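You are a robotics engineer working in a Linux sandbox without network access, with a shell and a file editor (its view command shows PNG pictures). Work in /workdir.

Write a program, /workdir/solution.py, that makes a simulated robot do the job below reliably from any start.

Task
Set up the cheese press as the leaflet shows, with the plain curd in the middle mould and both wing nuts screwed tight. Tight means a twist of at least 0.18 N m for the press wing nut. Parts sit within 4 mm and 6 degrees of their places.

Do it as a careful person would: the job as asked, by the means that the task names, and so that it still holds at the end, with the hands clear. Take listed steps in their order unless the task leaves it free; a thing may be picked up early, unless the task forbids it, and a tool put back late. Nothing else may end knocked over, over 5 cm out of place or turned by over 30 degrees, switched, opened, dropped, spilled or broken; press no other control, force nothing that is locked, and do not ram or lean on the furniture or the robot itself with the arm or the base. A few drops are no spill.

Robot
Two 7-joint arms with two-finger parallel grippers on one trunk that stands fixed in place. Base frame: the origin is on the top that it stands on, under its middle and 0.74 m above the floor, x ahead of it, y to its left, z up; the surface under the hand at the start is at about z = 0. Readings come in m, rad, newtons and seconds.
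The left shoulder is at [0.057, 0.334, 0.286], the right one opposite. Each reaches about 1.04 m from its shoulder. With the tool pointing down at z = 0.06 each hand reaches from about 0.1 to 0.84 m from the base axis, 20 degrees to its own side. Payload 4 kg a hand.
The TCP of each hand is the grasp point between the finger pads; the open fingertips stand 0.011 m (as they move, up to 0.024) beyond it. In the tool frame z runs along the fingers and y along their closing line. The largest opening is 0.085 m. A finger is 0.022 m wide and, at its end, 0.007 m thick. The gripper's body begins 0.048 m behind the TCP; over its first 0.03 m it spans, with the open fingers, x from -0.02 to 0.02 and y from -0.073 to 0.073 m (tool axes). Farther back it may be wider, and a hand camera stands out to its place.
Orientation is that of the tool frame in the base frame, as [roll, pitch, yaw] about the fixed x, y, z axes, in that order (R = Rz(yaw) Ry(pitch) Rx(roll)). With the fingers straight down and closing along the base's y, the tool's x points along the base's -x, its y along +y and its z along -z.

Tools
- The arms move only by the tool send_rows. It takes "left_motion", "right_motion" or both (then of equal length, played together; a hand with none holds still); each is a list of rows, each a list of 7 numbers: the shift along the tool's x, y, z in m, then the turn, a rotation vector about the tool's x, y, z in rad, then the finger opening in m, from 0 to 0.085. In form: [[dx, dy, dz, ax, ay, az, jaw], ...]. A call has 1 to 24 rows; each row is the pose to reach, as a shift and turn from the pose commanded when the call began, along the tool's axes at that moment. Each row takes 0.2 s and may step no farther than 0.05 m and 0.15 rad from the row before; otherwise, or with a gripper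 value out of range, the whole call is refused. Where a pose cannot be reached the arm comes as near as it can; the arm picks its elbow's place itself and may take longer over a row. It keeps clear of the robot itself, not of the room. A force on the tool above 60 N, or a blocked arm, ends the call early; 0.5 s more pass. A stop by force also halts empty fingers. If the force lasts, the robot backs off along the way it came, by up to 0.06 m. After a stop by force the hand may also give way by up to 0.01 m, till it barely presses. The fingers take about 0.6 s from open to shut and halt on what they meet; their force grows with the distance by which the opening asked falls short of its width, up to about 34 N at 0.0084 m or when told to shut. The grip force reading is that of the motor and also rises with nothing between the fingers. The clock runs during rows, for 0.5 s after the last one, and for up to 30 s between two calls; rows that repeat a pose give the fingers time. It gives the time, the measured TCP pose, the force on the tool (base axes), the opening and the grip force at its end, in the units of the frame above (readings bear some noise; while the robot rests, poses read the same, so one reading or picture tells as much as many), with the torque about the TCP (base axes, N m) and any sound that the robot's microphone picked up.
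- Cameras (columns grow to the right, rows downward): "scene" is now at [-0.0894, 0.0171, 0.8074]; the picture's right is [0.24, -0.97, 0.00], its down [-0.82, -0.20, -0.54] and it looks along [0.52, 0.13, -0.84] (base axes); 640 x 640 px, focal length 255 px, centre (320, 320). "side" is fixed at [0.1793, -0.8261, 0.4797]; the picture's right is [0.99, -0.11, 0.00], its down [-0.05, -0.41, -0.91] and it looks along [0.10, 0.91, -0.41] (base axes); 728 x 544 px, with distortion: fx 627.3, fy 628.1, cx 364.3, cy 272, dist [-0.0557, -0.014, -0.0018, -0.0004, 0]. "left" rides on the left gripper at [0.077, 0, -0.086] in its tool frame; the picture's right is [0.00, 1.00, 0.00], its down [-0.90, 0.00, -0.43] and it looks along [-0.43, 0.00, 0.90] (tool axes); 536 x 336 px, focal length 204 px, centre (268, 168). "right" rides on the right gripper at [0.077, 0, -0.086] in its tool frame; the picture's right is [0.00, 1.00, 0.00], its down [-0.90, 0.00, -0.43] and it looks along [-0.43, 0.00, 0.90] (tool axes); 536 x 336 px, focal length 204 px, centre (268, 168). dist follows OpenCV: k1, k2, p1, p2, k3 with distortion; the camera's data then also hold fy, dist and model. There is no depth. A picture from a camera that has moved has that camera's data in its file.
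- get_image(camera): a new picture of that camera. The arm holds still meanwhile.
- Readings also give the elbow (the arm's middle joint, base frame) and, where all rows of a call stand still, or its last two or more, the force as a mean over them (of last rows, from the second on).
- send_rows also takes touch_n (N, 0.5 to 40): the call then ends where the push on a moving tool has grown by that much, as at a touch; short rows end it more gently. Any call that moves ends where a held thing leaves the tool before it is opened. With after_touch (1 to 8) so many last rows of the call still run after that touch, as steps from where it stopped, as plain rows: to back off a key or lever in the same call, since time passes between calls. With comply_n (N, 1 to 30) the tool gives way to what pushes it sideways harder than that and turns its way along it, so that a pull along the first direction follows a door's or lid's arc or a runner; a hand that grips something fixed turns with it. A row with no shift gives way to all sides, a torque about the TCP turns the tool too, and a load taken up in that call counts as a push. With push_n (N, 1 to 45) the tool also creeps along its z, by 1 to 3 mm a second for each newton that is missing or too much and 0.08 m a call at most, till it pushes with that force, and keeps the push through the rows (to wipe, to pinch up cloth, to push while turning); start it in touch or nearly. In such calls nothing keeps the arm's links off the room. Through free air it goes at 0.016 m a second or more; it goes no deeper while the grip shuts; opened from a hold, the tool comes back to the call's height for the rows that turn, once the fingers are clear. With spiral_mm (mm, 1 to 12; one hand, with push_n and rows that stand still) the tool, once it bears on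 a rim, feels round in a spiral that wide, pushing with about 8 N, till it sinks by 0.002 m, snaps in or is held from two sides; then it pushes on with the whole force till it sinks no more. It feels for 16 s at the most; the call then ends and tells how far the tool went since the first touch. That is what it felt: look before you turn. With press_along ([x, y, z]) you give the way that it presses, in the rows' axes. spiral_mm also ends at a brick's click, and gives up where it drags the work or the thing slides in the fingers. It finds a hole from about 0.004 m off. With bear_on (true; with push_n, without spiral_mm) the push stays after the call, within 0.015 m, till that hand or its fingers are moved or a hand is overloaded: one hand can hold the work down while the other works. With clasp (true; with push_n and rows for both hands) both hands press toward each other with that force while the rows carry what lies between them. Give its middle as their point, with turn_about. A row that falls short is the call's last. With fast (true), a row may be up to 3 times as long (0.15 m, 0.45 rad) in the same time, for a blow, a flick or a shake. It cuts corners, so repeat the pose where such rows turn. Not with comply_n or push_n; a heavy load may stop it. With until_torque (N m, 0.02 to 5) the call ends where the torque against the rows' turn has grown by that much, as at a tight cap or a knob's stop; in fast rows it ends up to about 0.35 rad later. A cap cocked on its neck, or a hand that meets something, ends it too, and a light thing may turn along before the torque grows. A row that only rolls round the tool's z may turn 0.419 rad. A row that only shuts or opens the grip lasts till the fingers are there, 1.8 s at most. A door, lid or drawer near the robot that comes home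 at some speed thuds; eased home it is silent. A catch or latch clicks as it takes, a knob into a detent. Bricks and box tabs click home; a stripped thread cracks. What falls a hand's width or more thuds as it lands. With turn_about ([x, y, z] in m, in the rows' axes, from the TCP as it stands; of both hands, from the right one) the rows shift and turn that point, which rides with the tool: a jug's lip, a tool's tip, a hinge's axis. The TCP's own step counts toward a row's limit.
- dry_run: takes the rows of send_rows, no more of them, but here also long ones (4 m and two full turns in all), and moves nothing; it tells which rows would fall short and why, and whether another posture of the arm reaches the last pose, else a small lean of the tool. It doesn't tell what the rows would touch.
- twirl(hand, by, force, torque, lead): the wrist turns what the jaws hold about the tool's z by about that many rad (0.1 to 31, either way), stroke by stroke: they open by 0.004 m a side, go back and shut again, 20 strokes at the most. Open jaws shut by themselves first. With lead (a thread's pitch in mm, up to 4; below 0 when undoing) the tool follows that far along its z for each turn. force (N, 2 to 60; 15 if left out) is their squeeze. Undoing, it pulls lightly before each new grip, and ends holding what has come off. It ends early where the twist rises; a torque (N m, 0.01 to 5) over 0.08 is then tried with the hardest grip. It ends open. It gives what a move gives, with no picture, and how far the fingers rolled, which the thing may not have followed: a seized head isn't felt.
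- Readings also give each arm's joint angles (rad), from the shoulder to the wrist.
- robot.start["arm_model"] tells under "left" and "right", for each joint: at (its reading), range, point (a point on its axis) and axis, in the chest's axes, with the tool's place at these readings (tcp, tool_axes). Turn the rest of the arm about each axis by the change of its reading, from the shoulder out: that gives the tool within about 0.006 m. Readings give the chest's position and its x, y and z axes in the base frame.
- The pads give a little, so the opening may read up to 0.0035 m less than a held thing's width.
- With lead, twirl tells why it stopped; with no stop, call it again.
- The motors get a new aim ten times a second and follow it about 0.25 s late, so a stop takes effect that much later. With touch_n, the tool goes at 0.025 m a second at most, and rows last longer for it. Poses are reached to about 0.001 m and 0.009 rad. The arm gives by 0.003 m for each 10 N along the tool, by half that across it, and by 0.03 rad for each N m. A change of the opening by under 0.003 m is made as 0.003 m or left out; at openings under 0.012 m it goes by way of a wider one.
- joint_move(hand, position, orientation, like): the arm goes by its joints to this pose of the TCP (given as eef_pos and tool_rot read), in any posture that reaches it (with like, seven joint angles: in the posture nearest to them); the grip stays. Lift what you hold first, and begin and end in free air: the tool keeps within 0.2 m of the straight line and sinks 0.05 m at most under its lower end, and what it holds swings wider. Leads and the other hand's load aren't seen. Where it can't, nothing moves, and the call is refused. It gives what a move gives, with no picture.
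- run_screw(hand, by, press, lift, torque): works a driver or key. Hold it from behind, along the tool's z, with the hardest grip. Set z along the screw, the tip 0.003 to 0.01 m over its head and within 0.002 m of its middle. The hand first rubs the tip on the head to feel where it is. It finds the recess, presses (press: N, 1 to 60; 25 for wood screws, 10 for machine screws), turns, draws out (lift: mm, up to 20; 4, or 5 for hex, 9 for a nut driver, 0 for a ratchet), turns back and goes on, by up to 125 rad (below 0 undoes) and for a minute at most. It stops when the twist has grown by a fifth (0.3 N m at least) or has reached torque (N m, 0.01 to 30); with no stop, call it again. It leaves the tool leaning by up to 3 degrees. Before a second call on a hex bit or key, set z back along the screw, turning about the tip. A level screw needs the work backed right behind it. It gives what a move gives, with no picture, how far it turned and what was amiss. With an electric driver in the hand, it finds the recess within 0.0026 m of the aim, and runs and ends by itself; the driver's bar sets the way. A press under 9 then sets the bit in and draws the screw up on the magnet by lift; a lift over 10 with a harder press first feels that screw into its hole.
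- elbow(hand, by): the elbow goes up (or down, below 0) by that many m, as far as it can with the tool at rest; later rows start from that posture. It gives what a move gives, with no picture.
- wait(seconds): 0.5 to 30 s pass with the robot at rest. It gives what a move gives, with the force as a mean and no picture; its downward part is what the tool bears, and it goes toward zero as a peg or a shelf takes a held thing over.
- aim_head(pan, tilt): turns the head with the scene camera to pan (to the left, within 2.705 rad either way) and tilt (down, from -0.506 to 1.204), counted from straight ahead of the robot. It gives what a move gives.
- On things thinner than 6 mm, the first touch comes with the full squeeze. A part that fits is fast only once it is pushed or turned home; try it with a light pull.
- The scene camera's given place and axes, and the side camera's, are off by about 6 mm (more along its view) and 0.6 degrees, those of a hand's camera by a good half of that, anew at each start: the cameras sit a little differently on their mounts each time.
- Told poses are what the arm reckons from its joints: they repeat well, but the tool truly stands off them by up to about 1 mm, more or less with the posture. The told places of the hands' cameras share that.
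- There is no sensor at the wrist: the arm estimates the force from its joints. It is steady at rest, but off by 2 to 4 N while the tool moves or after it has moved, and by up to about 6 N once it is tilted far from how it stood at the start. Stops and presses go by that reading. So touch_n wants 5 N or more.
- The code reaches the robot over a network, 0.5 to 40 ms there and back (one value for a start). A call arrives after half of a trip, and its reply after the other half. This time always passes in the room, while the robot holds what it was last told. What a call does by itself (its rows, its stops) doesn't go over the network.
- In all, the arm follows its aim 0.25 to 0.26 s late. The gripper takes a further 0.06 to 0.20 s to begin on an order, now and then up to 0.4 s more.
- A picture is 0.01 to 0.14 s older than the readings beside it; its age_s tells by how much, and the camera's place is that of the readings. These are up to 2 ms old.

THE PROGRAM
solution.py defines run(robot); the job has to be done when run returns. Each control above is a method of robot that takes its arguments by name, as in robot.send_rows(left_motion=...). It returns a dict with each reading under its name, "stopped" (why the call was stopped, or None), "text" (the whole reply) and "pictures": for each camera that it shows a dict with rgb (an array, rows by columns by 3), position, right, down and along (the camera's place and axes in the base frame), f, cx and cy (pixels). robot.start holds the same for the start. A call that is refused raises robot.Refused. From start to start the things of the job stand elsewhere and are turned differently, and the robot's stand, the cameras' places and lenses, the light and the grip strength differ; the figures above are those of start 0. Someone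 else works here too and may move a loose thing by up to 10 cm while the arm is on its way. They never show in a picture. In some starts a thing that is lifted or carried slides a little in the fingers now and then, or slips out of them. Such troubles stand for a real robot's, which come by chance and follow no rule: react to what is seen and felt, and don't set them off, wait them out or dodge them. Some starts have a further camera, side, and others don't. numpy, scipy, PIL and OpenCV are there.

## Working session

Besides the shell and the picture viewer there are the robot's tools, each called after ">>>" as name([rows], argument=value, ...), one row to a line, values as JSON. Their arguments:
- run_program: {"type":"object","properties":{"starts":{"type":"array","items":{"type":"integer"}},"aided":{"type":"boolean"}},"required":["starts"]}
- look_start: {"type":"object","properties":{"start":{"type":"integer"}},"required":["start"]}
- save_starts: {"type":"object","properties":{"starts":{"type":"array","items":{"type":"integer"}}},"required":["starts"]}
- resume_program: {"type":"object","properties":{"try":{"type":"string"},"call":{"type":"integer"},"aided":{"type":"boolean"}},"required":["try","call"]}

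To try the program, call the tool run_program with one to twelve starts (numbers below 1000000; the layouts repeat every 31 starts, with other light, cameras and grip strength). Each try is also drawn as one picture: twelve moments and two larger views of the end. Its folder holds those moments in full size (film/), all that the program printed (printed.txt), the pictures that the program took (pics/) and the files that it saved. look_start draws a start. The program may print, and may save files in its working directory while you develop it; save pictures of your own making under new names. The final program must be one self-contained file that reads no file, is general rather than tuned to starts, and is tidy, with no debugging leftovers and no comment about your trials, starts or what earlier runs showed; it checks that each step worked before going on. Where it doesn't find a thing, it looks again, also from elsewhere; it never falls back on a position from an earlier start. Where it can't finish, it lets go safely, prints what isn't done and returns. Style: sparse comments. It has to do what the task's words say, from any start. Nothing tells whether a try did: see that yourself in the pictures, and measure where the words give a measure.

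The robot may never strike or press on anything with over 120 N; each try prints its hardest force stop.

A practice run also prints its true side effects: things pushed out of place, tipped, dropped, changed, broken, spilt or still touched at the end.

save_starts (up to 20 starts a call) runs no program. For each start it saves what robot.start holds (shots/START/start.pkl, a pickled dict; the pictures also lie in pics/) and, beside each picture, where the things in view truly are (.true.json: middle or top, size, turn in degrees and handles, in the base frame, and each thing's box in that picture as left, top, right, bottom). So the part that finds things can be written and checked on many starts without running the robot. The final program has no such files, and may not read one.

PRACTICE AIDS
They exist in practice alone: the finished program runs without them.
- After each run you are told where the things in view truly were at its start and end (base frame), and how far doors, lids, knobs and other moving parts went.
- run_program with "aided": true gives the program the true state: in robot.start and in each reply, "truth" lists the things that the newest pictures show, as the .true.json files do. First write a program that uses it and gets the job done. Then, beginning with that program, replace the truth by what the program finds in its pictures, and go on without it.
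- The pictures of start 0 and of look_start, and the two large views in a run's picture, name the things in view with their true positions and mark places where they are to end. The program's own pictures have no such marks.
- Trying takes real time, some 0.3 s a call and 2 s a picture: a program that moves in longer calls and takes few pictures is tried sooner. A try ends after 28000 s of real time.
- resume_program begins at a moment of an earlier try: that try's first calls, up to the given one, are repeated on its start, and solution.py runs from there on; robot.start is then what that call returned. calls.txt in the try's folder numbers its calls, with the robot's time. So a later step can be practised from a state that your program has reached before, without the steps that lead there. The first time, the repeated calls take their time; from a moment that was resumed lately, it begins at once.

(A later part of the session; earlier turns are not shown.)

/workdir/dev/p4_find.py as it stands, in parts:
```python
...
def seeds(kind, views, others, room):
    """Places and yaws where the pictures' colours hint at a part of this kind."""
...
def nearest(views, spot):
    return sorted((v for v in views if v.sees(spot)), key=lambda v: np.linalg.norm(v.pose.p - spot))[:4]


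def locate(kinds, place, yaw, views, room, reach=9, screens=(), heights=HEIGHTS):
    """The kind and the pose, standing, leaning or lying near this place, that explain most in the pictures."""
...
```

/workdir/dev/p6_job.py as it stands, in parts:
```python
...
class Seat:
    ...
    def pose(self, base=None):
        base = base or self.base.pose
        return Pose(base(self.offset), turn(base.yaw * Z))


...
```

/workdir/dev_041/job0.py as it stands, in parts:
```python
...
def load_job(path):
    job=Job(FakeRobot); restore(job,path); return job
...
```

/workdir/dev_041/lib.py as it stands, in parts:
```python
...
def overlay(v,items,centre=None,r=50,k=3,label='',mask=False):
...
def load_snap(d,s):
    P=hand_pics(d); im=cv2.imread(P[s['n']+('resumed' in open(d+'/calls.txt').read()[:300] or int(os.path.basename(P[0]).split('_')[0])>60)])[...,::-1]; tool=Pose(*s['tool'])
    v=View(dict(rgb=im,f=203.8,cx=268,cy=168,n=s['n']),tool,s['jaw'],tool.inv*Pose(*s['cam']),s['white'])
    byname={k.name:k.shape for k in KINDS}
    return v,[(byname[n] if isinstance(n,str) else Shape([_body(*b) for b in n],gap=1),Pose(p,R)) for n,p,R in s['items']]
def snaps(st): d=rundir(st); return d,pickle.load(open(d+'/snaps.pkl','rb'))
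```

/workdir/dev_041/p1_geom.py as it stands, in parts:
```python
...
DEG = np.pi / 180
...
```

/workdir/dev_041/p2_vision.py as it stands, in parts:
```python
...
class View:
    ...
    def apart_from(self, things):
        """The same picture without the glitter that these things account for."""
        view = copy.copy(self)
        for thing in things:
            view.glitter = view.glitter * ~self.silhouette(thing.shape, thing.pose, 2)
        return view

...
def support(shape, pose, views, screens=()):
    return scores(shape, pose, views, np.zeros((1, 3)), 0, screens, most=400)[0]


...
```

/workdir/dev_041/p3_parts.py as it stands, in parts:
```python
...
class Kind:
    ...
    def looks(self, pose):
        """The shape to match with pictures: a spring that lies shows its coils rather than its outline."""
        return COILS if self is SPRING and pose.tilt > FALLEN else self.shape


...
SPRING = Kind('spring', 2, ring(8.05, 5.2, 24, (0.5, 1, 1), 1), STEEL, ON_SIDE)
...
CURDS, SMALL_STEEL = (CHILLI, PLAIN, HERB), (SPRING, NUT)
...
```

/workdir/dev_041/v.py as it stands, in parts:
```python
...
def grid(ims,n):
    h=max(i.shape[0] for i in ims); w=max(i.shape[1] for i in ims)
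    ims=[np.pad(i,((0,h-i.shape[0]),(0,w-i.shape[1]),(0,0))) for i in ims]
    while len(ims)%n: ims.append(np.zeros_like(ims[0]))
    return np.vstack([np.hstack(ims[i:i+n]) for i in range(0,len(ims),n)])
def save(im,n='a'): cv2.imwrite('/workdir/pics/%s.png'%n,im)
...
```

```bash
cd /workdir && cat dev/p1_geom.py dev/p2_vision.py
```

```text
"""Assembles the cheese press: pan, plate, moulds, curds, followers, bars, springs, washers and wing nuts."""
import contextlib
import copy
import functools
import itertools

import cv2
import numpy as np
from scipy.spatial.transform import Rotation

MM = 1e-3
DEG = np.pi / 180
X, Y, Z = np.eye(3)


class Trouble(Exception):
    """A step didn't work."""


class Short(Trouble):
    """The arm can't get there."""


class Missing(Trouble):
    """The part is nowhere to be seen."""


class Slip(Trouble):
    """The part is no longer in the fingers."""


# ---------------------------------------------------------------- poses

def unit(v):
    return v / np.linalg.norm(v, axis=-1, keepdims=True)


def turn(vector):
    return cv2.Rodrigues(np.asarray(vector, float))[0]


def turn_of(R):
    return Rotation.from_matrix(R).as_rotvec()


def turn_onto(a, b):
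    axis = np.cross(a, b)
    size = np.linalg.norm(axis)
    return turn(axis / size * np.arctan2(size, a @ b)) if size > 1e-9 else turn(X * np.pi * (a @ b < 0))


def wrap(angle, period=2 * np.pi):
    return (angle + period / 2) % period - period / 2


class Pose:
    def __init__(self, p=(0, 0, 0), R=np.eye(3)):
        self.p, self.R = np.array(p, float), np.array(R, float)

    def __call__(self, points):
        return np.asarray(points) @ self.R.T + self.p

    def __mul__(self, other):
        return Pose(self(other.p), self.R @ other.R)

    def __add__(self, shift):
        return Pose(self.p + shift, self.R)

    @property
    def inv(self):
        return Pose(-self.p @ self.R, self.R.T)

    @property
    def yaw(self):
        return np.arctan2(self.R[1, 0], self.R[0, 0])

    @property
    def tilt(self):
        return np.arccos(np.clip(self.R[2, 2], -1, 1))

    def turned(self, vector, about=None):
        about = self.p if about is None else about
        R = turn(vector)
        return Pose(about + R @ (self.p - about), R @ self.R)


# ---------------------------------------------------------------- shapes (given in mm)

def segment(a, b, gap):
    n = max(2, int(np.linalg.norm(b - a) / gap))
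    return a + (b - a) * ((np.arange(n) + 0.5) / n)[:, None], np.tile(unit(b - a), (n, 1))


class Cylinder:
    """Upright cylinder; weights are those of its lower rim, its sides and its upper rim."""

    def __init__(self, r, z0, z1, x=0, y=0, weights=(1, 1, 1)):
        self.r, self.z0, self.z1, self.axis = r * MM, z0 * MM, z1 * MM, np.array([x, y, 0]) * MM
        self.weights = weights
        self.spokes = self.ring(24)
        self.normals = np.vstack([self.spokes, -Z, Z])
        self.offsets = np.r_[self.spokes @ self.axis + self.r * np.cos(np.pi / 24), -self.z0, self.z1]
        self.corners = np.vstack([self.axis + self.r * self.ring(12) + z * Z for z in (self.z0, self.z1)])

    @staticmethod
    def ring(n):
        a = np.arange(n) * 2 * np.pi / n
        return np.stack([np.cos(a), np.sin(a), 0 * a], 1)

    def edges(self, gap):
        ring = self.ring(max(20, int(2 * np.pi * self.r / gap)))
        return [(self.axis + self.r * ring + z * Z, np.cross(Z, ring), w)
                for z, w in ((self.z0, self.weights[0]), (self.z1, self.weights[2])) if w]

    def outline(self, eye, gap):
        d = (eye - self.axis)[:2]
        if not self.weights[1] or np.linalg.norm(d) < 1.5 * self.r:
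            return []
        angles = np.arctan2(d[1], d[0]) + np.array([1, -1]) * np.arccos(self.r / np.linalg.norm(d))
        feet = [self.axis + self.r * np.array([np.cos(a), np.sin(a), 0]) for a in angles]
        return [(*segment(f + self.z0 * Z, f + self.z1 * Z, gap), self.weights[1]) for f in feet]


class Prism:
    """Convex polygon swept along a vector; weights are those of the first face, the sides and the last face."""

    def __init__(self, polygon, sweep, weights=(1, 1, 1)):
        self.polygon, self.sweep, self.weights = np.array(polygon, float) * MM, np.array(sweep, float) * MM, weights
        self.corners = np.vstack([self.polygon, self.polygon + self.sweep])
        sides = unit(np.cross(np.roll(self.polygon, -1, 0) - self.polygon, self.sweep))
        sides *= np.sign(np.sum(sides * (self.polygon - self.polygon.mean(0)), 1))[:, None]
        self.normals = np.vstack([sides, unit(self.sweep), -unit(self.sweep)])
        self.offsets = (self.corners @ self.normals.T).max(0)

    def edges(self, gap):
        lines = []
        for a, b in zip(self.polygon, np.roll(self.polygon, -1, 0)):
            lines += zip((a, a, a + self.sweep), (b, a + self.sweep, b + self.sweep), self.weights)
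        return [(*segment(a, b, gap), w) for a, b, w in lines if w]

    def outline(self, eye, gap):
        return []


def box(x0, x1, y0, y1, z0, z1, weights=(1, 1, 1)):
    return Prism([(x0, y0, z0), (x1, y0, z0), (x1, y1, z0), (x0, y1, z0)], (0, 0, z1 - z0), weights)


def slab(length, width, z0, z1, weights=(1, 1, 1)):
    return box(-length / 2, length / 2, -width / 2, width / 2, z0, z1, weights)


def depth_in(body, points):
    return (body.offsets - points @ body.normals.T).min(-1)


def crossing(body, points, rays, grow):
    """Where rays from the points enter and leave a convex body."""
    room = body.offsets + grow - points @ body.normals.T
    rate = rays @ body.normals.T
    t = room / np.where(np.abs(rate) < 1e-9, 1e-9, rate)
    return np.where(rate <= -1e-9, t, 0).max(1).clip(0), np.where(rate > -1e-9, t, 1).min(1)


class Shape:
    """Convex solids less convex hollows, with sample points on their edges."""

    def __init__(self, solids, hollows=(), gap=2.0):
        self.solids, self.hollows, self.gap = solids, list(hollows), gap * MM
        self.corners = np.vstack([s.corners for s in solids])
        self.middle = (self.corners.min(0) + self.corners.max(0)) / 2
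        self.size = np.ptp(self.corners, axis=0)
        self.fixed = [e for body in solids + self.hollows for e in body.edges(self.gap)]
        core = self.middle + self.size * np.random.default_rng(0).uniform(-0.5, 0.5, (4000, 3))
        self.core = core[self.holds(core)][:200]

    def hides(self, points, eye):
        rays, hidden = eye - points, np.zeros(len(points), bool)
        gaps = [crossing(h, points, rays, 0.25 * MM) for h in self.hollows]
        for solid in self.solids:
            a, b = crossing(solid, points, rays, -0.15 * MM)
            hit = b > a
            for c, d in gaps:
                hit &= (a < c) | (b > d)
            hidden |= hit
        return hidden

    def edges(self, eye):
        """Points, tangents and weights of the edges that an eye in the shape's frame sees."""
        parts = self.fixed + [e for s in self.solids for e in s.outline(eye, self.gap)]
        points, tangents = (np.vstack([part[i] for part in parts]) for i in (0, 1))
        weights = np.concatenate([np.full(len(p), w, float) for p, _, w in parts])
        seen = ~self.hides(points, eye)
        return points[seen], tangents[seen], weights[seen]

    def holds(self, points, margin=0.0):
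        inside = np.any([depth_in(s, points) > -margin for s in self.solids], 0)
        for hollow in self.hollows:
            inside &= depth_in(hollow, points) < margin
        return inside


# ---------------------------------------------------------------- pictures

OPPONENT = np.array([[0.33, 0.34, 0.33], [1.3, -1.3, 0], [0, -1.3, 1.3]], np.float32)
BINS = 8


class View:
    """One picture of a hand's camera, with the pose of its tool."""

    def __init__(self, picture, tool, jaw, mount, white=(0, 0, 0)):
        self.picture, self.rgb, self.tool, self.jaw = picture, np.array(picture['rgb'], np.float32), tool, jaw
        self.f, self.centre = picture['f'], np.array([picture['cx'], picture['cy']])
        self.image, self.responses = cv2.GaussianBlur(self.rgb @ OPPONENT.T, (0, 0), 0.6), {}
        self.set_mount(mount)
        self.set_white(white)

    def set_white(self, white):
        """Tint: log red/green, log blue/green and log brightness, less those of white. Glitter: fine grey contrast."""
        logs, self.white = np.log(cv2.GaussianBlur(self.rgb, (0, 0), 0.7) + 2), np.array(white, np.float32)
        self.tint = np.stack([logs[..., 0] - logs[..., 1], logs[..., 2] - logs[..., 1], logs.mean(2)], 2) - self.white
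        light, grey = self.tint[..., 2], np.exp(-np.sum((self.tint[..., :2] - STEEL[:2]) ** 2, 2) / 0.06)
        self.glitter = (np.abs(light - cv2.GaussianBlur(light, (0, 0), 2.5)).clip(0, 0.5) * 3 * grey).astype(np.float32)

    def set_mount(self, mount):
        self.pose = self.tool * mount
        self.free = np.zeros(self.rgb.shape[:2], np.uint8)
        self.free[3:-3, 3:-3] = 1
        for points in gripper_outline(self.jaw):
            hull = cv2.convexHull(self.pixels(mount.inv(points)).round().astype(np.int32))
            cv2.fillConvexPoly(self.free, hull, 0)

    def in_hand(self):
        """The same picture, placed in the tool's frame."""
        view = copy.copy(self)
        view.pose, view.tool = self.tool.inv * self.pose, Pose()
        return view

    def pixels(self, local):
        return (local[..., :2] / np.maximum(local[..., 2:], 5 * MM) * self.f + self.centre).clip(-4000, 4000)

    def project(self, points):
        return self.pixels(self.pose.inv(points))

    def cells(self, uv):
        height, width = self.free.shape
        return np.rint(uv[..., 1]).astype(int).clip(0, height - 1), np.rint(uv[..., 0]).astype(int).clip(0, width - 1)

    def sees(self, points):
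        return self.free[self.cells(self.project(points))] > 0

    def silhouette(self, shape, pose, grow):
        mask = np.zeros_like(self.free)
        for solid in shape.solids:
            cv2.fillConvexPoly(mask, cv2.convexHull(self.project(pose(solid.corners)).round().astype(np.int32)), 1)
        return cv2.dilate(mask, np.ones((2 * grow + 1,) * 2)) > 0

    def apart_from(self, things):
        """The same picture without the glitter that these things account for."""
        view = copy.copy(self)
        for thing in things:
            view.glitter = view.glitter * ~self.silhouette(thing.shape, thing.pose, 2)
        return view

    def response(self, spread):
        """How strong an edge each pixel has for each direction of the normal."""
        if spread not in self.responses:
            gx, gy = (cv2.Sobel(self.image, cv2.CV_32F, *d, scale=0.125) for d in ((1, 0), (0, 1)))
            a, b = (cv2.GaussianBlur(m.sum(2), (0, 0), 0.6) for m in (gx * gx - gy * gy, 2 * gx * gy))
            size = np.hypot(a, b) + 1e-6
            strength, maps = size / (size + 12), []
            for angle in np.arange(BINS) * 2 * np.pi / BINS:
                m = strength * ((a * np.float32(np.cos(angle)) + b * np.float32(np.sin(angle))) / size).clip(0) ** 2
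                if spread:
                    m = cv2.GaussianBlur(cv2.dilate(m, np.ones((2 * spread + 1,) * 2)), (0, 0), 0.7 * spread)
                maps.append((255 * m).astype(np.uint8))
            self.responses[spread] = np.stack(maps)
        return self.responses[spread]

    def edges(self, shape, pose, screens=(), masked=True):
        """Points (shape frame), pixels, normals and weights of the edges in sight; pose is in the camera's frame."""
        points, tangents, weights = shape.edges(pose.inv.p)
        local = pose(points)
        uv = self.pixels(local)
        seen = (self.free[self.cells(uv)] > 0) if masked else np.all((uv > 3) & (uv < 2 * self.centre - 4), 1)
        for other, where in screens:
            seen &= ~other.hides((where.inv * self.pose)(local), where.inv(self.pose.p))
        along = self.pixels(pose(points + tangents * shape.gap)) - uv
        length = np.linalg.norm(along, axis=1) + 1e-9
        normals = np.stack([-along[:, 1], along[:, 0]], 1) / length[:, None]
        return points[seen], uv[seen], normals[seen], (weights * length.clip(0, 3) / 3)[seen]

    def nearest_edge(self, uv, normals, reach):
        """Offset along each normal to the most telling edge within reach, and how far it can be trusted."""
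        steps = np.arange(-reach - 1, reach + 1.01, 0.25)
        grid = (uv[:, None] + steps[:, None] * normals[:, None]).astype(np.float32)
        profile = cv2.remap(self.image, grid[..., 0], grid[..., 1], cv2.INTER_CUBIC, borderMode=cv2.BORDER_REPLICATE)
        slope, steps = np.linalg.norm(profile[:, 4:] - profile[:, :-4], axis=2), steps[3:-3]
        a, b, c = slope[:, :-2], slope[:, 1:-1], slope[:, 2:]
        merit = ((b >= a) & (b > c)) * b ** 0.7 * np.exp(-(steps / reach) ** 2)
        best = np.arange(len(uv)), merit.argmax(1)
        a, b, c = a[best], b[best], c[best]
        offset = steps[best[1]] + 0.125 * (a - c) / np.minimum(a - 2 * b + c, -1e-6)
        found = merit[best] > 0
        return np.where(found, offset, 0), found * b * b / (b * b + 40)


def solve(sights, sigma, reaches):
    """Finds the parameters x ~ N(0, sigma) for which the edges of sights(x) lie on those in the pictures."""
    sigma = np.array(sigma, float)
    x = np.zeros(len(sigma))
    for reach in reaches:
        nudged = [sights(x + 1e-5 * e) for e in np.eye(len(x))]
        rows = [np.zeros((0, len(x) + 2))]
        for k, (view, shape, pose, screens, masked) in enumerate(sights(x)):
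            points, uv, normals, weights = view.edges(shape, pose, screens, masked)
            if len(points):
                offset, trust = view.nearest_edge(uv, normals, reach)
                slopes = [np.sum((view.pixels(s[k][2](points)) - uv) * normals, 1) / 1e-5 for s in nudged]
                rows.append(np.column_stack(slopes + [offset, weights * trust]))
        rows = np.vstack(rows)
        J, offset, step = rows[:, :-2], rows[:, -2], np.zeros(len(x))
        for scale in (0.6, 0.4, 0.3):
            w = 3 * rows[:, -1] / (1 + ((offset - J @ step) / (scale * reach)) ** 2)
            step = np.linalg.solve(J.T @ (J * w[:, None]) + np.diag(sigma ** -2), J.T @ (w * offset) - x / sigma ** 2)
        x += step
    return x


def nudge(pose, x, about, axes=np.eye(3)):
    return pose.turned(axes @ x[3:6], pose(about)) + axes @ x[:3]


def fit(shape, pose, views, shift, twist, reaches=(3, 2, 1.5, 1.25), screens=(), axes=np.eye(3), about=None):
    """Refines a pose; shift (mm) and twist (degrees) say how far it may be off along and about the axes."""
    about = shape.middle if about is None else about

    def sights(x):
        moved = nudge(pose, x, about, axes)
        return [(v, shape, v.pose.inv * moved, screens, True) for v in views]
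    sigma = np.r_[np.broadcast_to(shift, 3) * MM, np.broadcast_to(twist, 3) * DEG]
    return nudge(pose, solve(sights, sigma, reaches), about, axes)


def scores(shape, pose, views, shifts, spread, screens=(), masked=True, most=90):
    """The share of the shape's edges that the pictures bear out, for each shift of the pose."""
    total, weight = np.zeros(len(shifts)), 0.0
    for view in views:
        local = view.pose.inv * pose
        points, _, normals, weights = view.edges(shape, local, screens, masked)
        every = len(points) // most + 1
        bins = np.rint(np.arctan2(normals[::every, 1], normals[::every, 0]) * BINS / np.pi).astype(int) % BINS
        cells = view.cells(view.pixels(local(points[::every]) + (shifts @ view.pose.R)[:, None]))
        total += view.response(spread)[(bins,) + cells] @ weights[::every] * every / 255
        weight += weights[::every].sum() * every
    return total / (weight + 3)


def support(shape, pose, views, screens=()):
    return scores(shape, pose, views, np.zeros((1, 3)), 0, screens, most=400)[0]


def lattice(reach, step, axes=(X, Y)):
    ticks = np.arange(-reach, reach + 1e-9, step) * MM
    return np.array(list(itertools.product(ticks, repeat=len(axes)))) @ np.array(axes)


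def search(shape, poses, views, shifts, spread=1, screens=(), masked=True):
    """Each pose at its best shift, with its score, the best first."""
    found = []
    for pose in poses:
        s = scores(shape, pose, views, shifts, spread, screens, masked)
        found.append((s.max(), pose + shifts[s.argmax()]))
    return sorted(found, key=lambda f: -f[0])
```

```bash
cd /workdir && grep -n "" runs/043_start2070/log.txt | sed -n '/== wing nut/,$p' | cut -d: -f2- | grep -vE "steady|settle" | cut -c1-170 | head -70
```

```text
 773 == wing nut [128.    0.  151.5]
 774   plan left cost 1.8 lean 0 [ 0.25 -0.02  0.03] [ 0.7   2.01  0.56 -1.61]
 780   seen wing nut 0.47 moved [ 0.1  -0.35  1.55] z 8.2 tilt 0.0
 780   there 0.47 support 0.47
 785   there 0.40 support 0.42
 787   grip 15.6 [ 0.11 -0.7   0.11] F 34.2 jaw 6.0
 792   in hand 0.43 0.42 [-0.19 -0.03 -0.13  0.41] [-1.3  -0.05  1.34  3.79] w 15.6
 795   in hand 0.37 0.37 [ 0.28 -0.06 -0.18 -2.31] [-1.65 -0.06  1.29  1.79] w 15.6
 798   in hand 0.45 0.48 [ 0.45 -0.06 -0.23 -3.6 ] [-2.46 -0.05  1.4   7.25] w 15.6
 798   seat [ 0.44 -0.42  0.07] 0.00 support [0.66 0.5  0.29]
 801   on rod [-0.12  0.02 -1.58] tool tilt 3.5 nut tilt 0.2
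 802   turned [-0.42  2.52 -2.38] [-1.2 -0.7  3.9] 0.935 0.0156
 804   pulled [0. 0. 0.] [-0.2 -1.  -1.7]
 812   nut [-0.24  1.35 -1.97] z 156.2 yaw -2 judge 0.41
 812 == wing nut [-128.     0.   151.5]
 812   shift cost inf None
 820   seen wing nut 0.57 moved [-0.86 -0.22 -1.4 ] z 8.7 tilt 90.9
 820   there 0.54 support 0.53
 820   shift cost 93.7 ('right', array([ 1., -6., 14.]), '0', array([0.43, 0.39, 0.03]), '68')
 821   push right cost 4.9 [234.8  148.95  33.91] [204.8  148.95  33.91]
 826   pushed [4.4  0.25 0.49]
 828   shift cost 7.5 ('right', array([ 1., -4.,  8.]), '15', array([0.41, 0.34, 0.03]), '55')
 834   seen wing nut 0.54 moved [ 2.27 -1.44  1.25] z 8.1 tilt 88.5
 834   there 0.37 support 0.53
 835   dry right hand would fall short: row 6 (row 6: joint 4 at its end (1 is at the shoulder); short by 0.04 m and 0.122 rad; another posture of the arm reaches the las
 837   dry left hand would fall short: row 4 (row 4: joint 4 at its end (1 is at the shoulder); short by 0.032 m and 0.0 rad; another posture of the arm reaches the last 
 838   shift cost 17.1 ('right', array([ 2., -7., 14.]), '0', array([0.42, 0.34, 0.03]), '68')
 844   there 0.31 support 0.52
 846   grip 38.4 [0.22 0.78 0.63] F 41.2 jaw 30.0
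 850    stop stopped in row 4 (right hand): the held thing left the tool; the commanded pose is now the measured one [1.  0.2 0.1] [-0.37  0.35  0.19]
 850   TROUBLE stopped in row 4 (right hand): the held thing left the tool; the commanded pose is now the measured one [(0.0852, 0.0), (0.03, 0.1)]
 871   foot 0.81 0.81 [-0.2  -0.12  0.  ] 0.09
 871 Traceback (most recent call last):
  File "solution.py", line 2008, in run
    _run(_Spy(robot))
    ~~~~^^^^^^^^^^^^^
  File "solution.py", line 1944, in run
    job.assemble()
    ~~~~~~~~~~~~^^
  File "solution.py", line 1920, in assemble
    thing = self.insist(lambda: self.try_seat(seat), f'the {kind.name} and the parts after it are not in place')
  File "solution.py", line 1831, in insist
    result = step()
  File "solution.py", line 1920, in <lambda>
    thing = self.insist(lambda: self.try_seat(seat), f'the {kind.name} and the parts after it are not in place')
                                ~~~~~~~~~~~~~^^^^^^
  File "solution.py", line 1800, in try_seat
    self.review(self.upset)
    ~~~~~~~~~~~^^^^^^^^^^^^
  File "solution.py", line 1239, in review
    for thing in found or [lost] * (judge(lost.kind, lost.pose, views, self.screens(lost)) > 0.3):
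                          ~~~~~~~^~~~~~~~~~~~~~~~~~~~~~~~~~~~~~~~~~~~~~~~~~~~~~~~~~~~~~~~~~~~~~~~
TypeError: can't multiply sequence by non-int of type 'numpy.bool'

 871 end t 1074.7
```

```bash
cd /workdir && ./tr 043 2045 3009; awk '$1>=1090 && $1<=1175' runs/043_start2045/log.txt | grep -vE "steady|settle" | cut -c1-200 | head -50
```

```text
--- 2045
  66   TROUBLE the whey pan has slid in the fingers 
 141   TROUBLE row 6 (left hand): the held thing left the tool
 182   TROUBLE the draining plate lies otherwise than it seemed 
 206   TROUBLE the fingers missed the draining plate 
 248   TROUBLE the draining plate lies otherwise than it seemed 
 283   TROUBLE the fingers missed the draining plate 
 316   dry left hand would fall short: row 8, 9 (row 8: joint 4 at its end (1 is at the shoulder); short by 0.003 m and 0.349 rad;
 317   dry left hand would fall short: row 9, 10 (row 9: joint 6, 7 at its end (1 is at the shoulder); short by 0.003 m and 0.157 
 318   dry left hand would fall short: row 9, 10 (row 9: joint 6, 7 at its end (1 is at the shoulder); short by 0.004 m and 0.244 
 319   dry right hand would fall short: row 13, 14, 16 (row 13: joint 6 at its end (1 is at the shoulder); short by 0.012 m and 0.
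 320   dry left hand would fall short: row 10, 11 (row 10: joint 6, 7 at its end (1 is at the shoulder); short by 0.004 m and 0.20
 559   dry right hand would fall short: row 5, 6, 7, 8 (row 5: joint 6, 7 at its end (1 is at the shoulder); short by 0.02 m and 0
 607   dry right hand would fall short: row 8, 9 (row 8: joint 6, 7 at its end (1 is at the shoulder); short by 0.01 m and 0.576 r
 893   TROUBLE row 5 (right hand): the held thing left the tool
 923   TROUBLE the spring lies otherwise than it seemed 
 961   TROUBLE the spring lies otherwise than it seemed 
1038   TROUBLE no spring is in sight 
1135   TROUBLE no spring is in sight 
1138    short [ 7.79 -1.21 11.88] [-1.03 -2.59  0.49] [0.34 0.15 0.13] [-0.14  0.46 -0.93  2.11  0.55  0.78  0.61]
1141    short [ -8.11   1.22 -13.58] [ 1.06  2.35 -0.37] [0.38 0.1  0.13] [ 0.05  0.64 -0.84  1.92  0.58  0.9   0.56]
1219   dry right hand would fall short: row 8, 9, 10 (row 8: joint 6, 7 at its end (1 is at the shoulder); short by 0.026 m and 0.
1220   dry right hand would fall short: row 5, 6, 7, 8, 9, 10 (row 5: joint 6, 7 at its end (1 is at the shoulder); short by 0.016
1221   dry right hand would fall short: row 7, 8, 9 (row 7: joint 6, 7 at its end (1 is at the shoulder); short by 0.034 m and 1.1
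1222   dry right hand would fall short: row 5, 6, 7, 8, 9, 10 (row 5: joint 6, 7 at its end (1 is at the shoulder); short by 0.013
1230   TROUBLE the spring lies otherwise than it seemed 
--- 3009
  69   TROUBLE the whey pan has slid in the fingers 
 306   TROUBLE row 7 (right hand): the held thing left the tool
TypeError: can't multiply sequence by non-int of type 'numpy.bool'
1135 stock [('red bar', 252, 269, 23, 0, 0.88), ('washer', 255, -256, 17, 0, 0.81), ('washer', 255, -196, 17, 0, 0.78), ('wing nu', 250, -100, 17, 12, 0.42), ('wing nu', 151, 74, 9, 0, 0.59)]
1135   TROUBLE no spring is in sight [(0.0851, 0.0), (0.0851, 0.1)]
1138    short [ 7.79 -1.21 11.88] [-1.03 -2.59  0.49] [0.34 0.15 0.13] [-0.14  0.46 -0.93  2.11  0.55  0.78  0.61]
1141    short [ -8.11   1.22 -13.58] [ 1.06  2.35 -0.37] [0.38 0.1  0.13] [ 0.05  0.64 -0.84  1.92  0.58  0.9   0.56]
1147   foot 0.80 0.79 [-0.31 -0.55 -0.  ] -0.11
1147   retraced [('wing nut', array([151.23,  74.02,   8.83]), 0, 62, np.float64(0.59))]
1172 stock [('red bar', 252, 269, 23, 0, 0.88), ('washer', 255, -256, 17, 0, 0.81), ('washer', 255, -196, 17, 0, 0.78), ('wing nu', 250, -100, 17, 12, 0.42), ('wing nu', 151, 74, 9, 0, 0.59)]
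```

```bash
cd /workdir && awk '$1>=880 && $1<=1260' runs/043_start2045/log.txt | grep -vE "steady|settle|dry " | sed -E 's/np.float64//g; s/array//g' | cut -c1-230 | head -70; sed -n 1136,1143p runs/043_start2045/calls.txt | cut -c1-300
```

```text
 883   seen spring 0.40 moved [-1.18 -0.71 -1.04] z -0.9 tilt 0.0
 883   there 0.25 support 0.41
 888   there 0.41 support 0.46
 890   grip 16.8 [-0.17  0.29 -0.24] F 27.8 jaw 7.5
 893    stop stopped in row 5 (right hand): the held thing left the tool; the commanded pose is now the measured one [ 0.   1.6 -0.5] [-0.21  0.14  0.14]
 893   TROUBLE stopped in row 5 (right hand): the held thing left the tool; the commanded pose is now the measured one [(0.0851, 0.1), (0.0067, 0.0)]
 914   foot 0.77 0.78 [-0.34  0.38 -0.  ] 0.09
 914   retraced [('spring', ([254.58, -96.99,  13.35]), 21, -15, (0.47))]
 916   plan left cost 10.8 lean 14 [ 0.26 -0.1   0.04] [0.91 1.47 1.09 1.84]
 923   seen wing nut 0.42 moved [-5.07 -3.11  3.89] z 8.6 tilt 11.6
 923   there 0.35 support 0.46
 923   TROUBLE the spring lies otherwise than it seemed [(0.0851, 0.1), (0.0851, 0.0)]
 954 stock [('red bar', 252, 269, 23, 0, 0.88), ('washer', 255, -256, 17, 0, 0.81), ('washer', 255, -196, 17, 0, 0.78), ('wing nu', 250, -100, 17, 12, 0.42), ('wing nu', 151, 75, 9, 0, 0.49)]
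 955   plan right cost 1.8 lean 20 [0.16 0.07 0.03] [0.77 1.93 0.56 1.84]
 961   seen wing nut 0.59 moved [-0.24 -0.9  -1.36] z -0.9 tilt 0.0
 961   there 0.45 support 0.46
 961   TROUBLE the spring lies otherwise than it seemed [(0.0851, 0.2), (0.0851, 0.0)]
 992 stock [('red bar', 252, 269, 23, 0, 0.88), ('washer', 255, -256, 17, 0, 0.81), ('washer', 255, -196, 17, 0, 0.78), ('wing nu', 250, -100, 17, 12, 0.42), ('wing nu', 151, 74, 9, 0, 0.59)]
1038 stock [('red bar', 252, 269, 23, 0, 0.88), ('washer', 255, -256, 17, 0, 0.81), ('washer', 255, -196, 17, 0, 0.78), ('wing nu', 250, -100, 17, 12, 0.42), ('wing nu', 151, 74, 9, 0, 0.59)]
1038   TROUBLE no spring is in sight [(0.0851, 0.1), (0.0851, 0.1)]
1054   foot 0.79 0.80 [-0.26 -0.06 -0.  ] 0.04
1054   retraced [('wing nut', ([151.23,  74.02,   8.83]), 0, 62, (0.59))]
1079 stock [('red bar', 252, 269, 23, 0, 0.88), ('washer', 255, -256, 17, 0, 0.81), ('washer', 255, -196, 17, 0, 0.78), ('wing nu', 250, -100, 17, 12, 0.42), ('wing nu', 151, 74, 9, 0, 0.59)]
1135 stock [('red bar', 252, 269, 23, 0, 0.88), ('washer', 255, -256, 17, 0, 0.81), ('washer', 255, -196, 17, 0, 0.78), ('wing nu', 250, -100, 17, 12, 0.42), ('wing nu', 151, 74, 9, 0, 0.59)]
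1135   TROUBLE no spring is in sight [(0.0851, 0.0), (0.0851, 0.1)]
1138    short [ 7.79 -1.21 11.88] [-1.03 -2.59  0.49] [0.34 0.15 0.13] [-0.14  0.46 -0.93  2.11  0.55  0.78  0.61]
1141    short [ -8.11   1.22 -13.58] [ 1.06  2.35 -0.37] [0.38 0.1  0.13] [ 0.05  0.64 -0.84  1.92  0.58  0.9   0.56]
1147   foot 0.80 0.79 [-0.31 -0.55 -0.  ] -0.11
1147   retraced [('wing nut', ([151.23,  74.02,   8.83]), 0, 62, (0.59))]
1172 stock [('red bar', 252, 269, 23, 0, 0.88), ('washer', 255, -256, 17, 0, 0.81), ('washer', 255, -196, 17, 0, 0.78), ('wing nu', 250, -100, 17, 12, 0.42), ('wing nu', 151, 74, 9, 0, 0.59)]
1218 stock [('red bar', 252, 269, 23, 0, 0.88), ('washer', 255, -256, 17, 0, 0.81), ('washer', 255, -196, 17, 0, 0.78), ('wing nu', 250, -100, 17, 12, 0.42), ('wing nu', 151, 74, 9, 0, 0.59), ('wing nu', 201, 171, 7, 89, 0.26)]
1223   plan right cost 2.6 lean 20 [0.21 0.17 0.03] [0.96 1.41 0.95 2.01]
1230   seen spring 0.28 moved [-3.33  1.83  0.02] z 6.7 tilt 89.3
1230   there 0.37 support 0.49
1230   TROUBLE the spring lies otherwise than it seemed [(0.0851, 0.1), (0.0851, 0.1)]
1238   shift cost 9.0 ('left', ([ 4., -1., 15.]), '15', ([0.42, 0.22, 0.03]), '68')
1244   seen spring 0.50 moved [-1.37  0.16 -0.82] z 7.1 tilt 88.8
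1244   there 0.55 support 0.63
1246   shift cost 9.0 ('right', ([ 4., -1., 15.]), '15', ([0.41, 0.34, 0.03]), '68')
1252   there 0.56 support 0.64
1254   grip 15.7 [-0.36  0.14 -0.16] F 26.5 jaw 7.5
1136 1714.8 s send_rows
1137 1718.8 s send_rows
1138 1720.1 s send_rows
1139 1721.1 s wait
1140 1721.2 s get_image
1141 1722.6 s send_rows
1142 1725.8 s send_rows
1143 1726.8 s wait
```

```bash
cd /workdir && ./sh 2045 "== draining" 60 | head -48
```

```text
 122 == draining plate [0. 0. 4.]
 124 plan left cost 3.5 lean 0 [0.38 0.3 0.03] [0.62 2.26 0.43 0.67]
 130 seen draining plate 0.71 moved [ 0.53 0.3 -0.56] z 6.8 tilt 0.2
 137 grip 52.8 [ 0.16 0.29 -0.41] F 27.7 jaw 43.5
 141 stop stopped in row 6 (left hand): the held thing left the tool [ 0.5 -0.5 0.1] [-0.19 -0.19 -0.08]
 141 TROUBLE stopped in row 6 (left hand): the held thing left the tool 
 162 foot 0.77 0.77 [-0.32 0.01 0. ] 0.04
 162 retraced [('draining plate', ([300.85, 4.81, 14.42]), 1, 91, (0.83))]
 162 plan left cost 94.8 lean 1 [0.3 0. 0.03] [0.7 2. 0.58 0.06]
 162 shift cost inf None
 170 seen draining plate 0.78 moved [ 0.67 -0.03 0.71] z 7.1 tilt 0.3
 174 dragged [-41.57 17.22 0. ] [-39.7 15.4 -0.3] [ 6.1 -2. 8.2] from z 23.8
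 176 plan left cost 2.2 lean 0 [0.26 0.02 0.03] [ 0.66 2.11 0.52 -0.05]
 182 seen draining plate 0.51 moved [20.67 -8.16 4.85] z 12.2 tilt 0.6
 182 TROUBLE the draining plate lies otherwise than it seemed 
 188 plan left cost 41.7 lean 0 [0.28 0.01 0.03] [0.69 2.04 0.55 0.05]
 189 shift cost 44.4 ('left', ([ 0., -0., 4.]), '0', ([0.43, 0.3 , 0.03]), '0')
 195 seen draining plate 0.74 moved [-0.27 -0.22 -0.16] z 7.1 tilt 0.6
 196 shift cost 44.0 ('left', ([0., 0., 4.]), '0', ([0.43, 0.3 , 0.03]), '0')
 205 grip 60.0 [-3.1 -0.63 0.37] F 30.7 jaw 43.5
 206 TROUBLE the fingers missed the draining plate 
 214 plan right cost 41.3 lean 0 [0.28 0.01 0.03] [0.71 1.98 0.58 0.06]
 215 shift cost 45.9 ('right', ([0., 0., 4.]), '0', ([0.47, 0.2 , 0.03]), '0')
 226 seen draining plate 0.78 moved [-0.69 -0.7 -1.08] z 6.4 tilt 0.7
 233 dragged [-23.1 9.57 0. ] [-18.4 8. -0.2] [ 7.3 -1.9 10.3] from z 23.8
 238 plan right cost 2.2 lean 0 [0.27 0.02 0.03] [ 0.7 2. 0.57 -0. ]
 248 seen draining plate 0.77 moved [18.91 -7.07 -0.22] z 6.9 tilt 0.6
 248 TROUBLE the draining plate lies otherwise than it seemed 
 257 plan right cost 41.4 lean 0 [0.28 0.01 0.03] [0.71 1.98 0.58 0.05]
 258 shift cost 46.0 ('right', ([-0., 0., 4.]), '0', ([0.47, 0.2 , 0.03]), '0')
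 269 seen draining plate 0.78 moved [-0.11 -0.22 -0.7 ] z 6.7 tilt 0.7
 273 shift cost 45.9 ('right', ([0., 0., 4.]), '0', ([0.47, 0.2 , 0.03]), '0')
 282 grip 60.0 [-3.1 -0.04 0.26] F 31.2 jaw 43.5
 283 TROUBLE the fingers missed the draining plate 
 292 plan left cost 53.3 lean 0 [0.28 0.01 0.03] [0.69 2.04 0.55 0.05]
 293 shift cost 46.2 ('left', ([6., 0., 8.]), '35', ([0.47, 0.19, 0.03]), '35')
 303 seen draining plate 0.74 moved [-0.23 0.37 -0.33] z 7.0 tilt 1.1
 310 dragged [-23.1 9.57 0. ] [-18.2 7. -0.4] [ 9.8 -4. 13.2] from z 23.9
 315 plan left cost 12.1 lean 0 [0.27 0.02 0.03] [ 0.67 2.09 0.52 -0.02]
 316 dry left (row 8: joint 4 at its end (1 is at the shoulder); short by 0.003 m and 0.349 rad
 317 dry left (row 9: joint 6, 7 at its end (1 is at the shoulder); short by 0.003 m and 0.157 rad
 318 dry left (row 9: joint 6, 7 at its end (1 is at the shoulder); short by 0.004 m and 0.244 rad
 319 dry right (row 13: joint 6 at its end (1 is at the shoulder); short by 0.012 m and 0.105 rad
 320 dry left (row 10: joint 6, 7 at its end (1 is at the shoulder); short by 0.004 m and 0.209 rad
 321 shift cost 7.1 ('left', ([-69., 0., 4.]), '15', ([0.47, 0.18, 0.03]), '15')
 327 seen draining plate 0.67 moved [18.5 -6.63 0.13] z 7.4 tilt 0.1
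 328 shift cost 46.5 ('left', ([ 6., -0., 7.]), '35', ([0.47, 0.19, 0.03]), '35')
 336 grip 53.1 [1.24 0.47 1.12] F 25.1 jaw 43.5
```

```bash
cd /workdir && cat dev/lib.py | head -60; cat /tmp/w/t_insp.py; awk '$1>=870 && $1<=893' runs/043_start2045/log.txt | cut -c1-200 | head; cat dev/show.py
```

```text
import sys,glob,os,pickle,time; sys.path.insert(0,'/workdir')
for f in sorted(glob.glob('/workdir/dev/p[0-9]*.py'),key=lambda f:float('0.'+os.path.basename(f)[1:].split('_')[0])):
    exec(compile(open(f).read(),f,'exec'),globals())
from dev.v import up,grid,save,shots
np.set_printoptions(precision=2,suppress=True,linewidth=200)
def told(s):
    R=np.stack([s['right'],s['down'],s['along']],1); U,_,V=np.linalg.svd(R); return Pose(s['position'],U@V)
def toolof(s):
    h=s['hand']; return Pose(s['state'][h+'_eef_pos'],Rotation.from_euler('xyz',s['state'][h+'_tool_rot']).as_matrix())
def overlay(v,items,centre=None,r=50,k=3,label='',mask=False):
    im=v.rgb[...,::-1].astype(np.uint8)
    if mask: im[v.free==0]=im[v.free==0]//2+np.array([60,0,60],np.uint8)
    if centre is None: o=np.zeros(2)
    else:
        c=np.clip(np.round(v.project(np.array(centre))).astype(int),-100,600); o=c-r
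        im=np.pad(im,((400,400),(400,400),(0,0)))[o[1]+400:o[1]+400+2*r,o[0]+400:o[0]+400+2*r]
    im=up(im,k)
    for sh,p in items:
        _,uv,_,_=v.edges(sh,v.pose.inv*p,(),not mask)
        for u in (uv-o+0.5)*k-0.5: cv2.circle(im,tuple(np.round(u).astype(int)),1 if k>2 else 0,(0,0,255) if k>2 else (0,255,255),-1)
    im=np.ascontiguousarray(im[::-1,::-1])
    cv2.putText(im,label,(4,14),0,0.5,(0,255,255),1)
    return im

def survey_views(st):
    out={}
    for h in ('left','right'):
        out[h]=[View(s,toolof(s),0.085,CAMERA) for s in shots('005_start%d'%st) if s['hand']==h and s['name'][:3]=='sur']
        w=board_white(out[h])
        for v in out[h]: v.set_white(w)
    return out
def topmap(V,things=(),k=1):
    im=np.stack([chart(V,[v.rgb[...,c] for v in V],0.02) for c in (2,1,0)],2).astype(np.uint8)
    im=up(im[::-1,::-1],k)
    px=lambda p:((np.array(CELLS)-0.5-(p[...,1::-1]-CORNER[::-1])/CELL)*k-0.5)
    for t in things:
        p,_,_=t.shape.edges(t.pose.inv(t.middle+Z))
        for u in px(t.pose(p))[::2]: cv2.circle(im,tuple(u.round().astype(int)),0,(0,255,255),-1)
        cv2.putText(im,'%s %.2f'%(t.kind.name[:3],t.score),tuple((px(t.middle)+(-20,-12*k)).astype(int)),0,0.35,(255,255,255),1)
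    return im
def note(*a): pass
def snap(*a): pass
def rundir(st): return sorted(glob.glob('/workdir/runs/*_start%s'%st))[-1] if '_' not in str(st) else '/workdir/runs/'+st
def hand_pics(d): return [f for f in sorted(glob.glob(d+'/pics/*.png'),key=lambda f:int(os.path.basename(f).split('_')[0])) if not os.path.basename(f).startswith('000_')]
def _body(name,dd):
    b=object.__new__(globals()[name]); b.__dict__.update(dd); return b
def load_snap(d,s):
    P=hand_pics(d); im=cv2.imread(P[s['n']+('resumed' in open(d+'/calls.txt').read()[:300] or int(os.path.basename(P[0]).split('_')[0])>60)])[...,::-1]; tool=Pose(*s['tool'])
    v=View(dict(rgb=im,f=203.8,cx=268,cy=168,n=s['n']),tool,s['jaw'],tool.inv*Pose(*s['cam']),s['white'])
    byname={k.name:k.shape for k in KINDS}
    return v,[(byname[n] if isinstance(n,str) else Shape([_body(*b) for b in n],gap=1),Pose(p,R)) for n,p,R in s['items']]
def snaps(st): d=rundir(st); return d,pickle.load(open(d+'/snaps.pkl','rb'))
from dev.job0 import *
import dev.lib,re,collections
dev.lib.note=lambda *a:print('   ',*a) if 'seen' in a[0] else None
def states(d): return sorted(int(os.path.basename(f)[5:-4]) for f in glob.glob(d+'/state*.pkl'))
for run,calls in [a.split(':') for a in sys.argv[1:]]:
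    d,S=snaps(run)
    for c in map(int,calls.split(',')):
        L=[load_snap(d,s) for s in S if s['name'].startswith('see') and s['call']==c]; name=[s['name'] for s in S if s['name'].startswith('see') and s['call']==c][0][4:]
        V=[l[0] for l in L]; sh,p=L[-1][1][0]; kind=[k for k in KINDS if k.name==name][0]
        st=[s for s in states(d) if s<c]; job=load_job(os.path.basename(d)+'/state%d.pkl'%st[-1])
        line=[l for l in open(d+'/log.txt') if re.match(r'\s*%d\s+seen'%c,l)][0]; moved=np.array([float(x) for x in re.search(r'\[(.*?)\]',line).group(1).split()])*MM
        thing=min((t for t in job.loose if t.kind is kind),key=lambda t:np.linalg.norm(t.middle-p.p)); thing.pose=Pose(p.p-moved,turn(p.yaw*Z) if run!='042_start2053' else thing.pose.R)
        job.look_closely=lambda *a:V
        print(run,line.strip()); t=time.time()
        try: seen=job.inspect(job.arms[0],thing,None); print('    ->',seen.middle/MM,'%.1f'%(seen.pose.yaw/DEG),'%.1fs'%(time.time()-t))
        except Trouble as e: print('   ',e)
 875   placed [0.07 0.53 0.16] yaw -0.00 tilt 0.1 judge 0.57
 875 == spring [-128.     0.   115.5]
 877   plan right cost 1.7 lean 20 [ 0.13 -0.01  0.03] [0.7  2.15 0.51 2.05]
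 883   seen spring 0.40 moved [-1.18 -0.71 -1.04] z -0.9 tilt 0.0
 883   there 0.25 support 0.41
 888   there 0.41 support 0.46
 890   grip 16.8 [-0.17  0.29 -0.24] F 27.8 jaw 7.5
 893    stop stopped in row 5 (right hand): the held thing left the tool; the commanded pose is now the measured one [ 0.   1.6 -0.5] [-0.21  0.14  0.14]
 893   TROUBLE stopped in row 5 (right hand): the held thing left the tool; the commanded pose is now the measured one [(0.0851, 0.1), (0.0067, 0.0)]
# show.py start[,start] pattern [r k cols]
from dev.lib import *
import re
r,k,cols=(list(map(int,sys.argv[3:]))+[50,3,5][len(sys.argv[3:]):])
ims=[]
for st in sys.argv[1].split(','):
    d,S=snaps(st)
    for s in S:
        if re.search(sys.argv[2],'%s %d'%(s['name'],s['call'])):
            v,items=load_snap(d,s); sh,p=items[-1]
            ims.append(overlay(v,items if not os.environ.get('RAW') else [],p(sh.middle) if r else None,r,k,'%s %s %d'%(st[-5:],s['name'],s['call'])))
print(len(ims)); save(grid(ims[:40],cols))
```

```bash
cd /workdir && cat dev/job0.py; cat > /tmp/w/t_spr.py <<'E'
from dev.job0 import *
d,S=snaps('043_start2045')
job=load_job('043_start2045/state875.pkl')
P=np.array([0.198,0.173,0.015])
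ims=[]
for name,c in (('retrace',914),('survey',954),('survey',1038),('survey',1218)):
    V=[load_snap(d,s)[0] for s in S if s['name']==name and s['call']==c]
    N=nearest(V,P)
    print(name,c,len(V),[round(np.linalg.norm(v.pose.p-P),3) for v in N])
    for v in N: ims.append(overlay(v,[],P,25,5,'%d'%c))
    others=[t for t in job.loose+job.fitted if not (t.kind is SPRING and t in job.loose)]
    V2=[v.apart_from(others) for v in V]
    print('  seeds',[(p[:2]*1000).round().tolist() for p,_ in seeds(SPRING,V2,others,job.room)])
    t=locate(SMALL_STEEL,P,0,V2,job.room); print('  ',t.kind.name,t.score,t.middle,t.pose.tilt/DEG, support(t.kind.looks(t.pose),t.pose,nearest(V2,P)))
save(grid(ims,4))
E
./py /tmp/w/t_spr.py
```

```text
from dev.lib import *
import gzip
_src=open('/workdir/dev/x_dev.py').read()
exec(_src[_src.index('def _mk'):_src.index('class _Spy')],globals())
_D=dict(calls=0); RESUME=None
class FakeRobot:
    start=pickle.load(open('/workdir/shots/0/start.pkl','rb'))
def load_job(path):
    job=Job(FakeRobot); restore(job,path); return job
def next_seat(job):
    kind,base,*place=STEPS[len(job.fitted)-1]; return Seat(kind,job.fitted[base],*place)
retrace 914 4 [np.float64(0.37), np.float64(0.385), np.float64(0.39), np.float64(0.431)]
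  seeds [[200.0, 166.0], [284.0, -454.0], [106.0, -282.0], [268.0, -452.0], [46.0, -48.0], [216.0, 164.0], [346.0, -422.0], [184.0, 168.0]]
   wing nut 0.1338442736585355 [0.2  0.17 0.01] 88.83066316620143 0.40971620894721517
survey 954 8 [np.float64(0.352), np.float64(0.365), np.float64(0.423)]
  seeds [[198.0, 174.0], [48.0, -48.0], [282.0, 170.0], [112.0, -290.0], [66.0, -14.0], [16.0, -64.0], [618.0, 246.0], [16.0, 280.0]]
   wing nut 0.1507528873782674 [0.2  0.17 0.01] 91.40226288587994 0.33648833837420494
survey 1038 20 [np.float64(0.338), np.float64(0.352), np.float64(0.364), np.float64(0.371)]
  seeds [[198.0, 172.0], [42.0, -52.0], [44.0, 50.0], [214.0, 170.0], [282.0, 170.0], [28.0, -64.0], [108.0, -286.0], [252.0, -92.0]]
   wing nut 0.21331354928112606 [0.2  0.17 0.01] 90.62876501569475 0.3768853037066064
survey 1218 20 [np.float64(0.338), np.float64(0.351), np.float64(0.364), np.float64(0.371)]
  seeds [[198.0, 172.0], [42.0, -54.0], [44.0, 50.0], [214.0, 170.0], [282.0, 170.0], [252.0, -92.0], [28.0, -64.0], [108.0, -286.0]]
   wing nut 0.20569217403388426 [0.2  0.17 0.01] 85.4672709253693 0.3918264863344462
```

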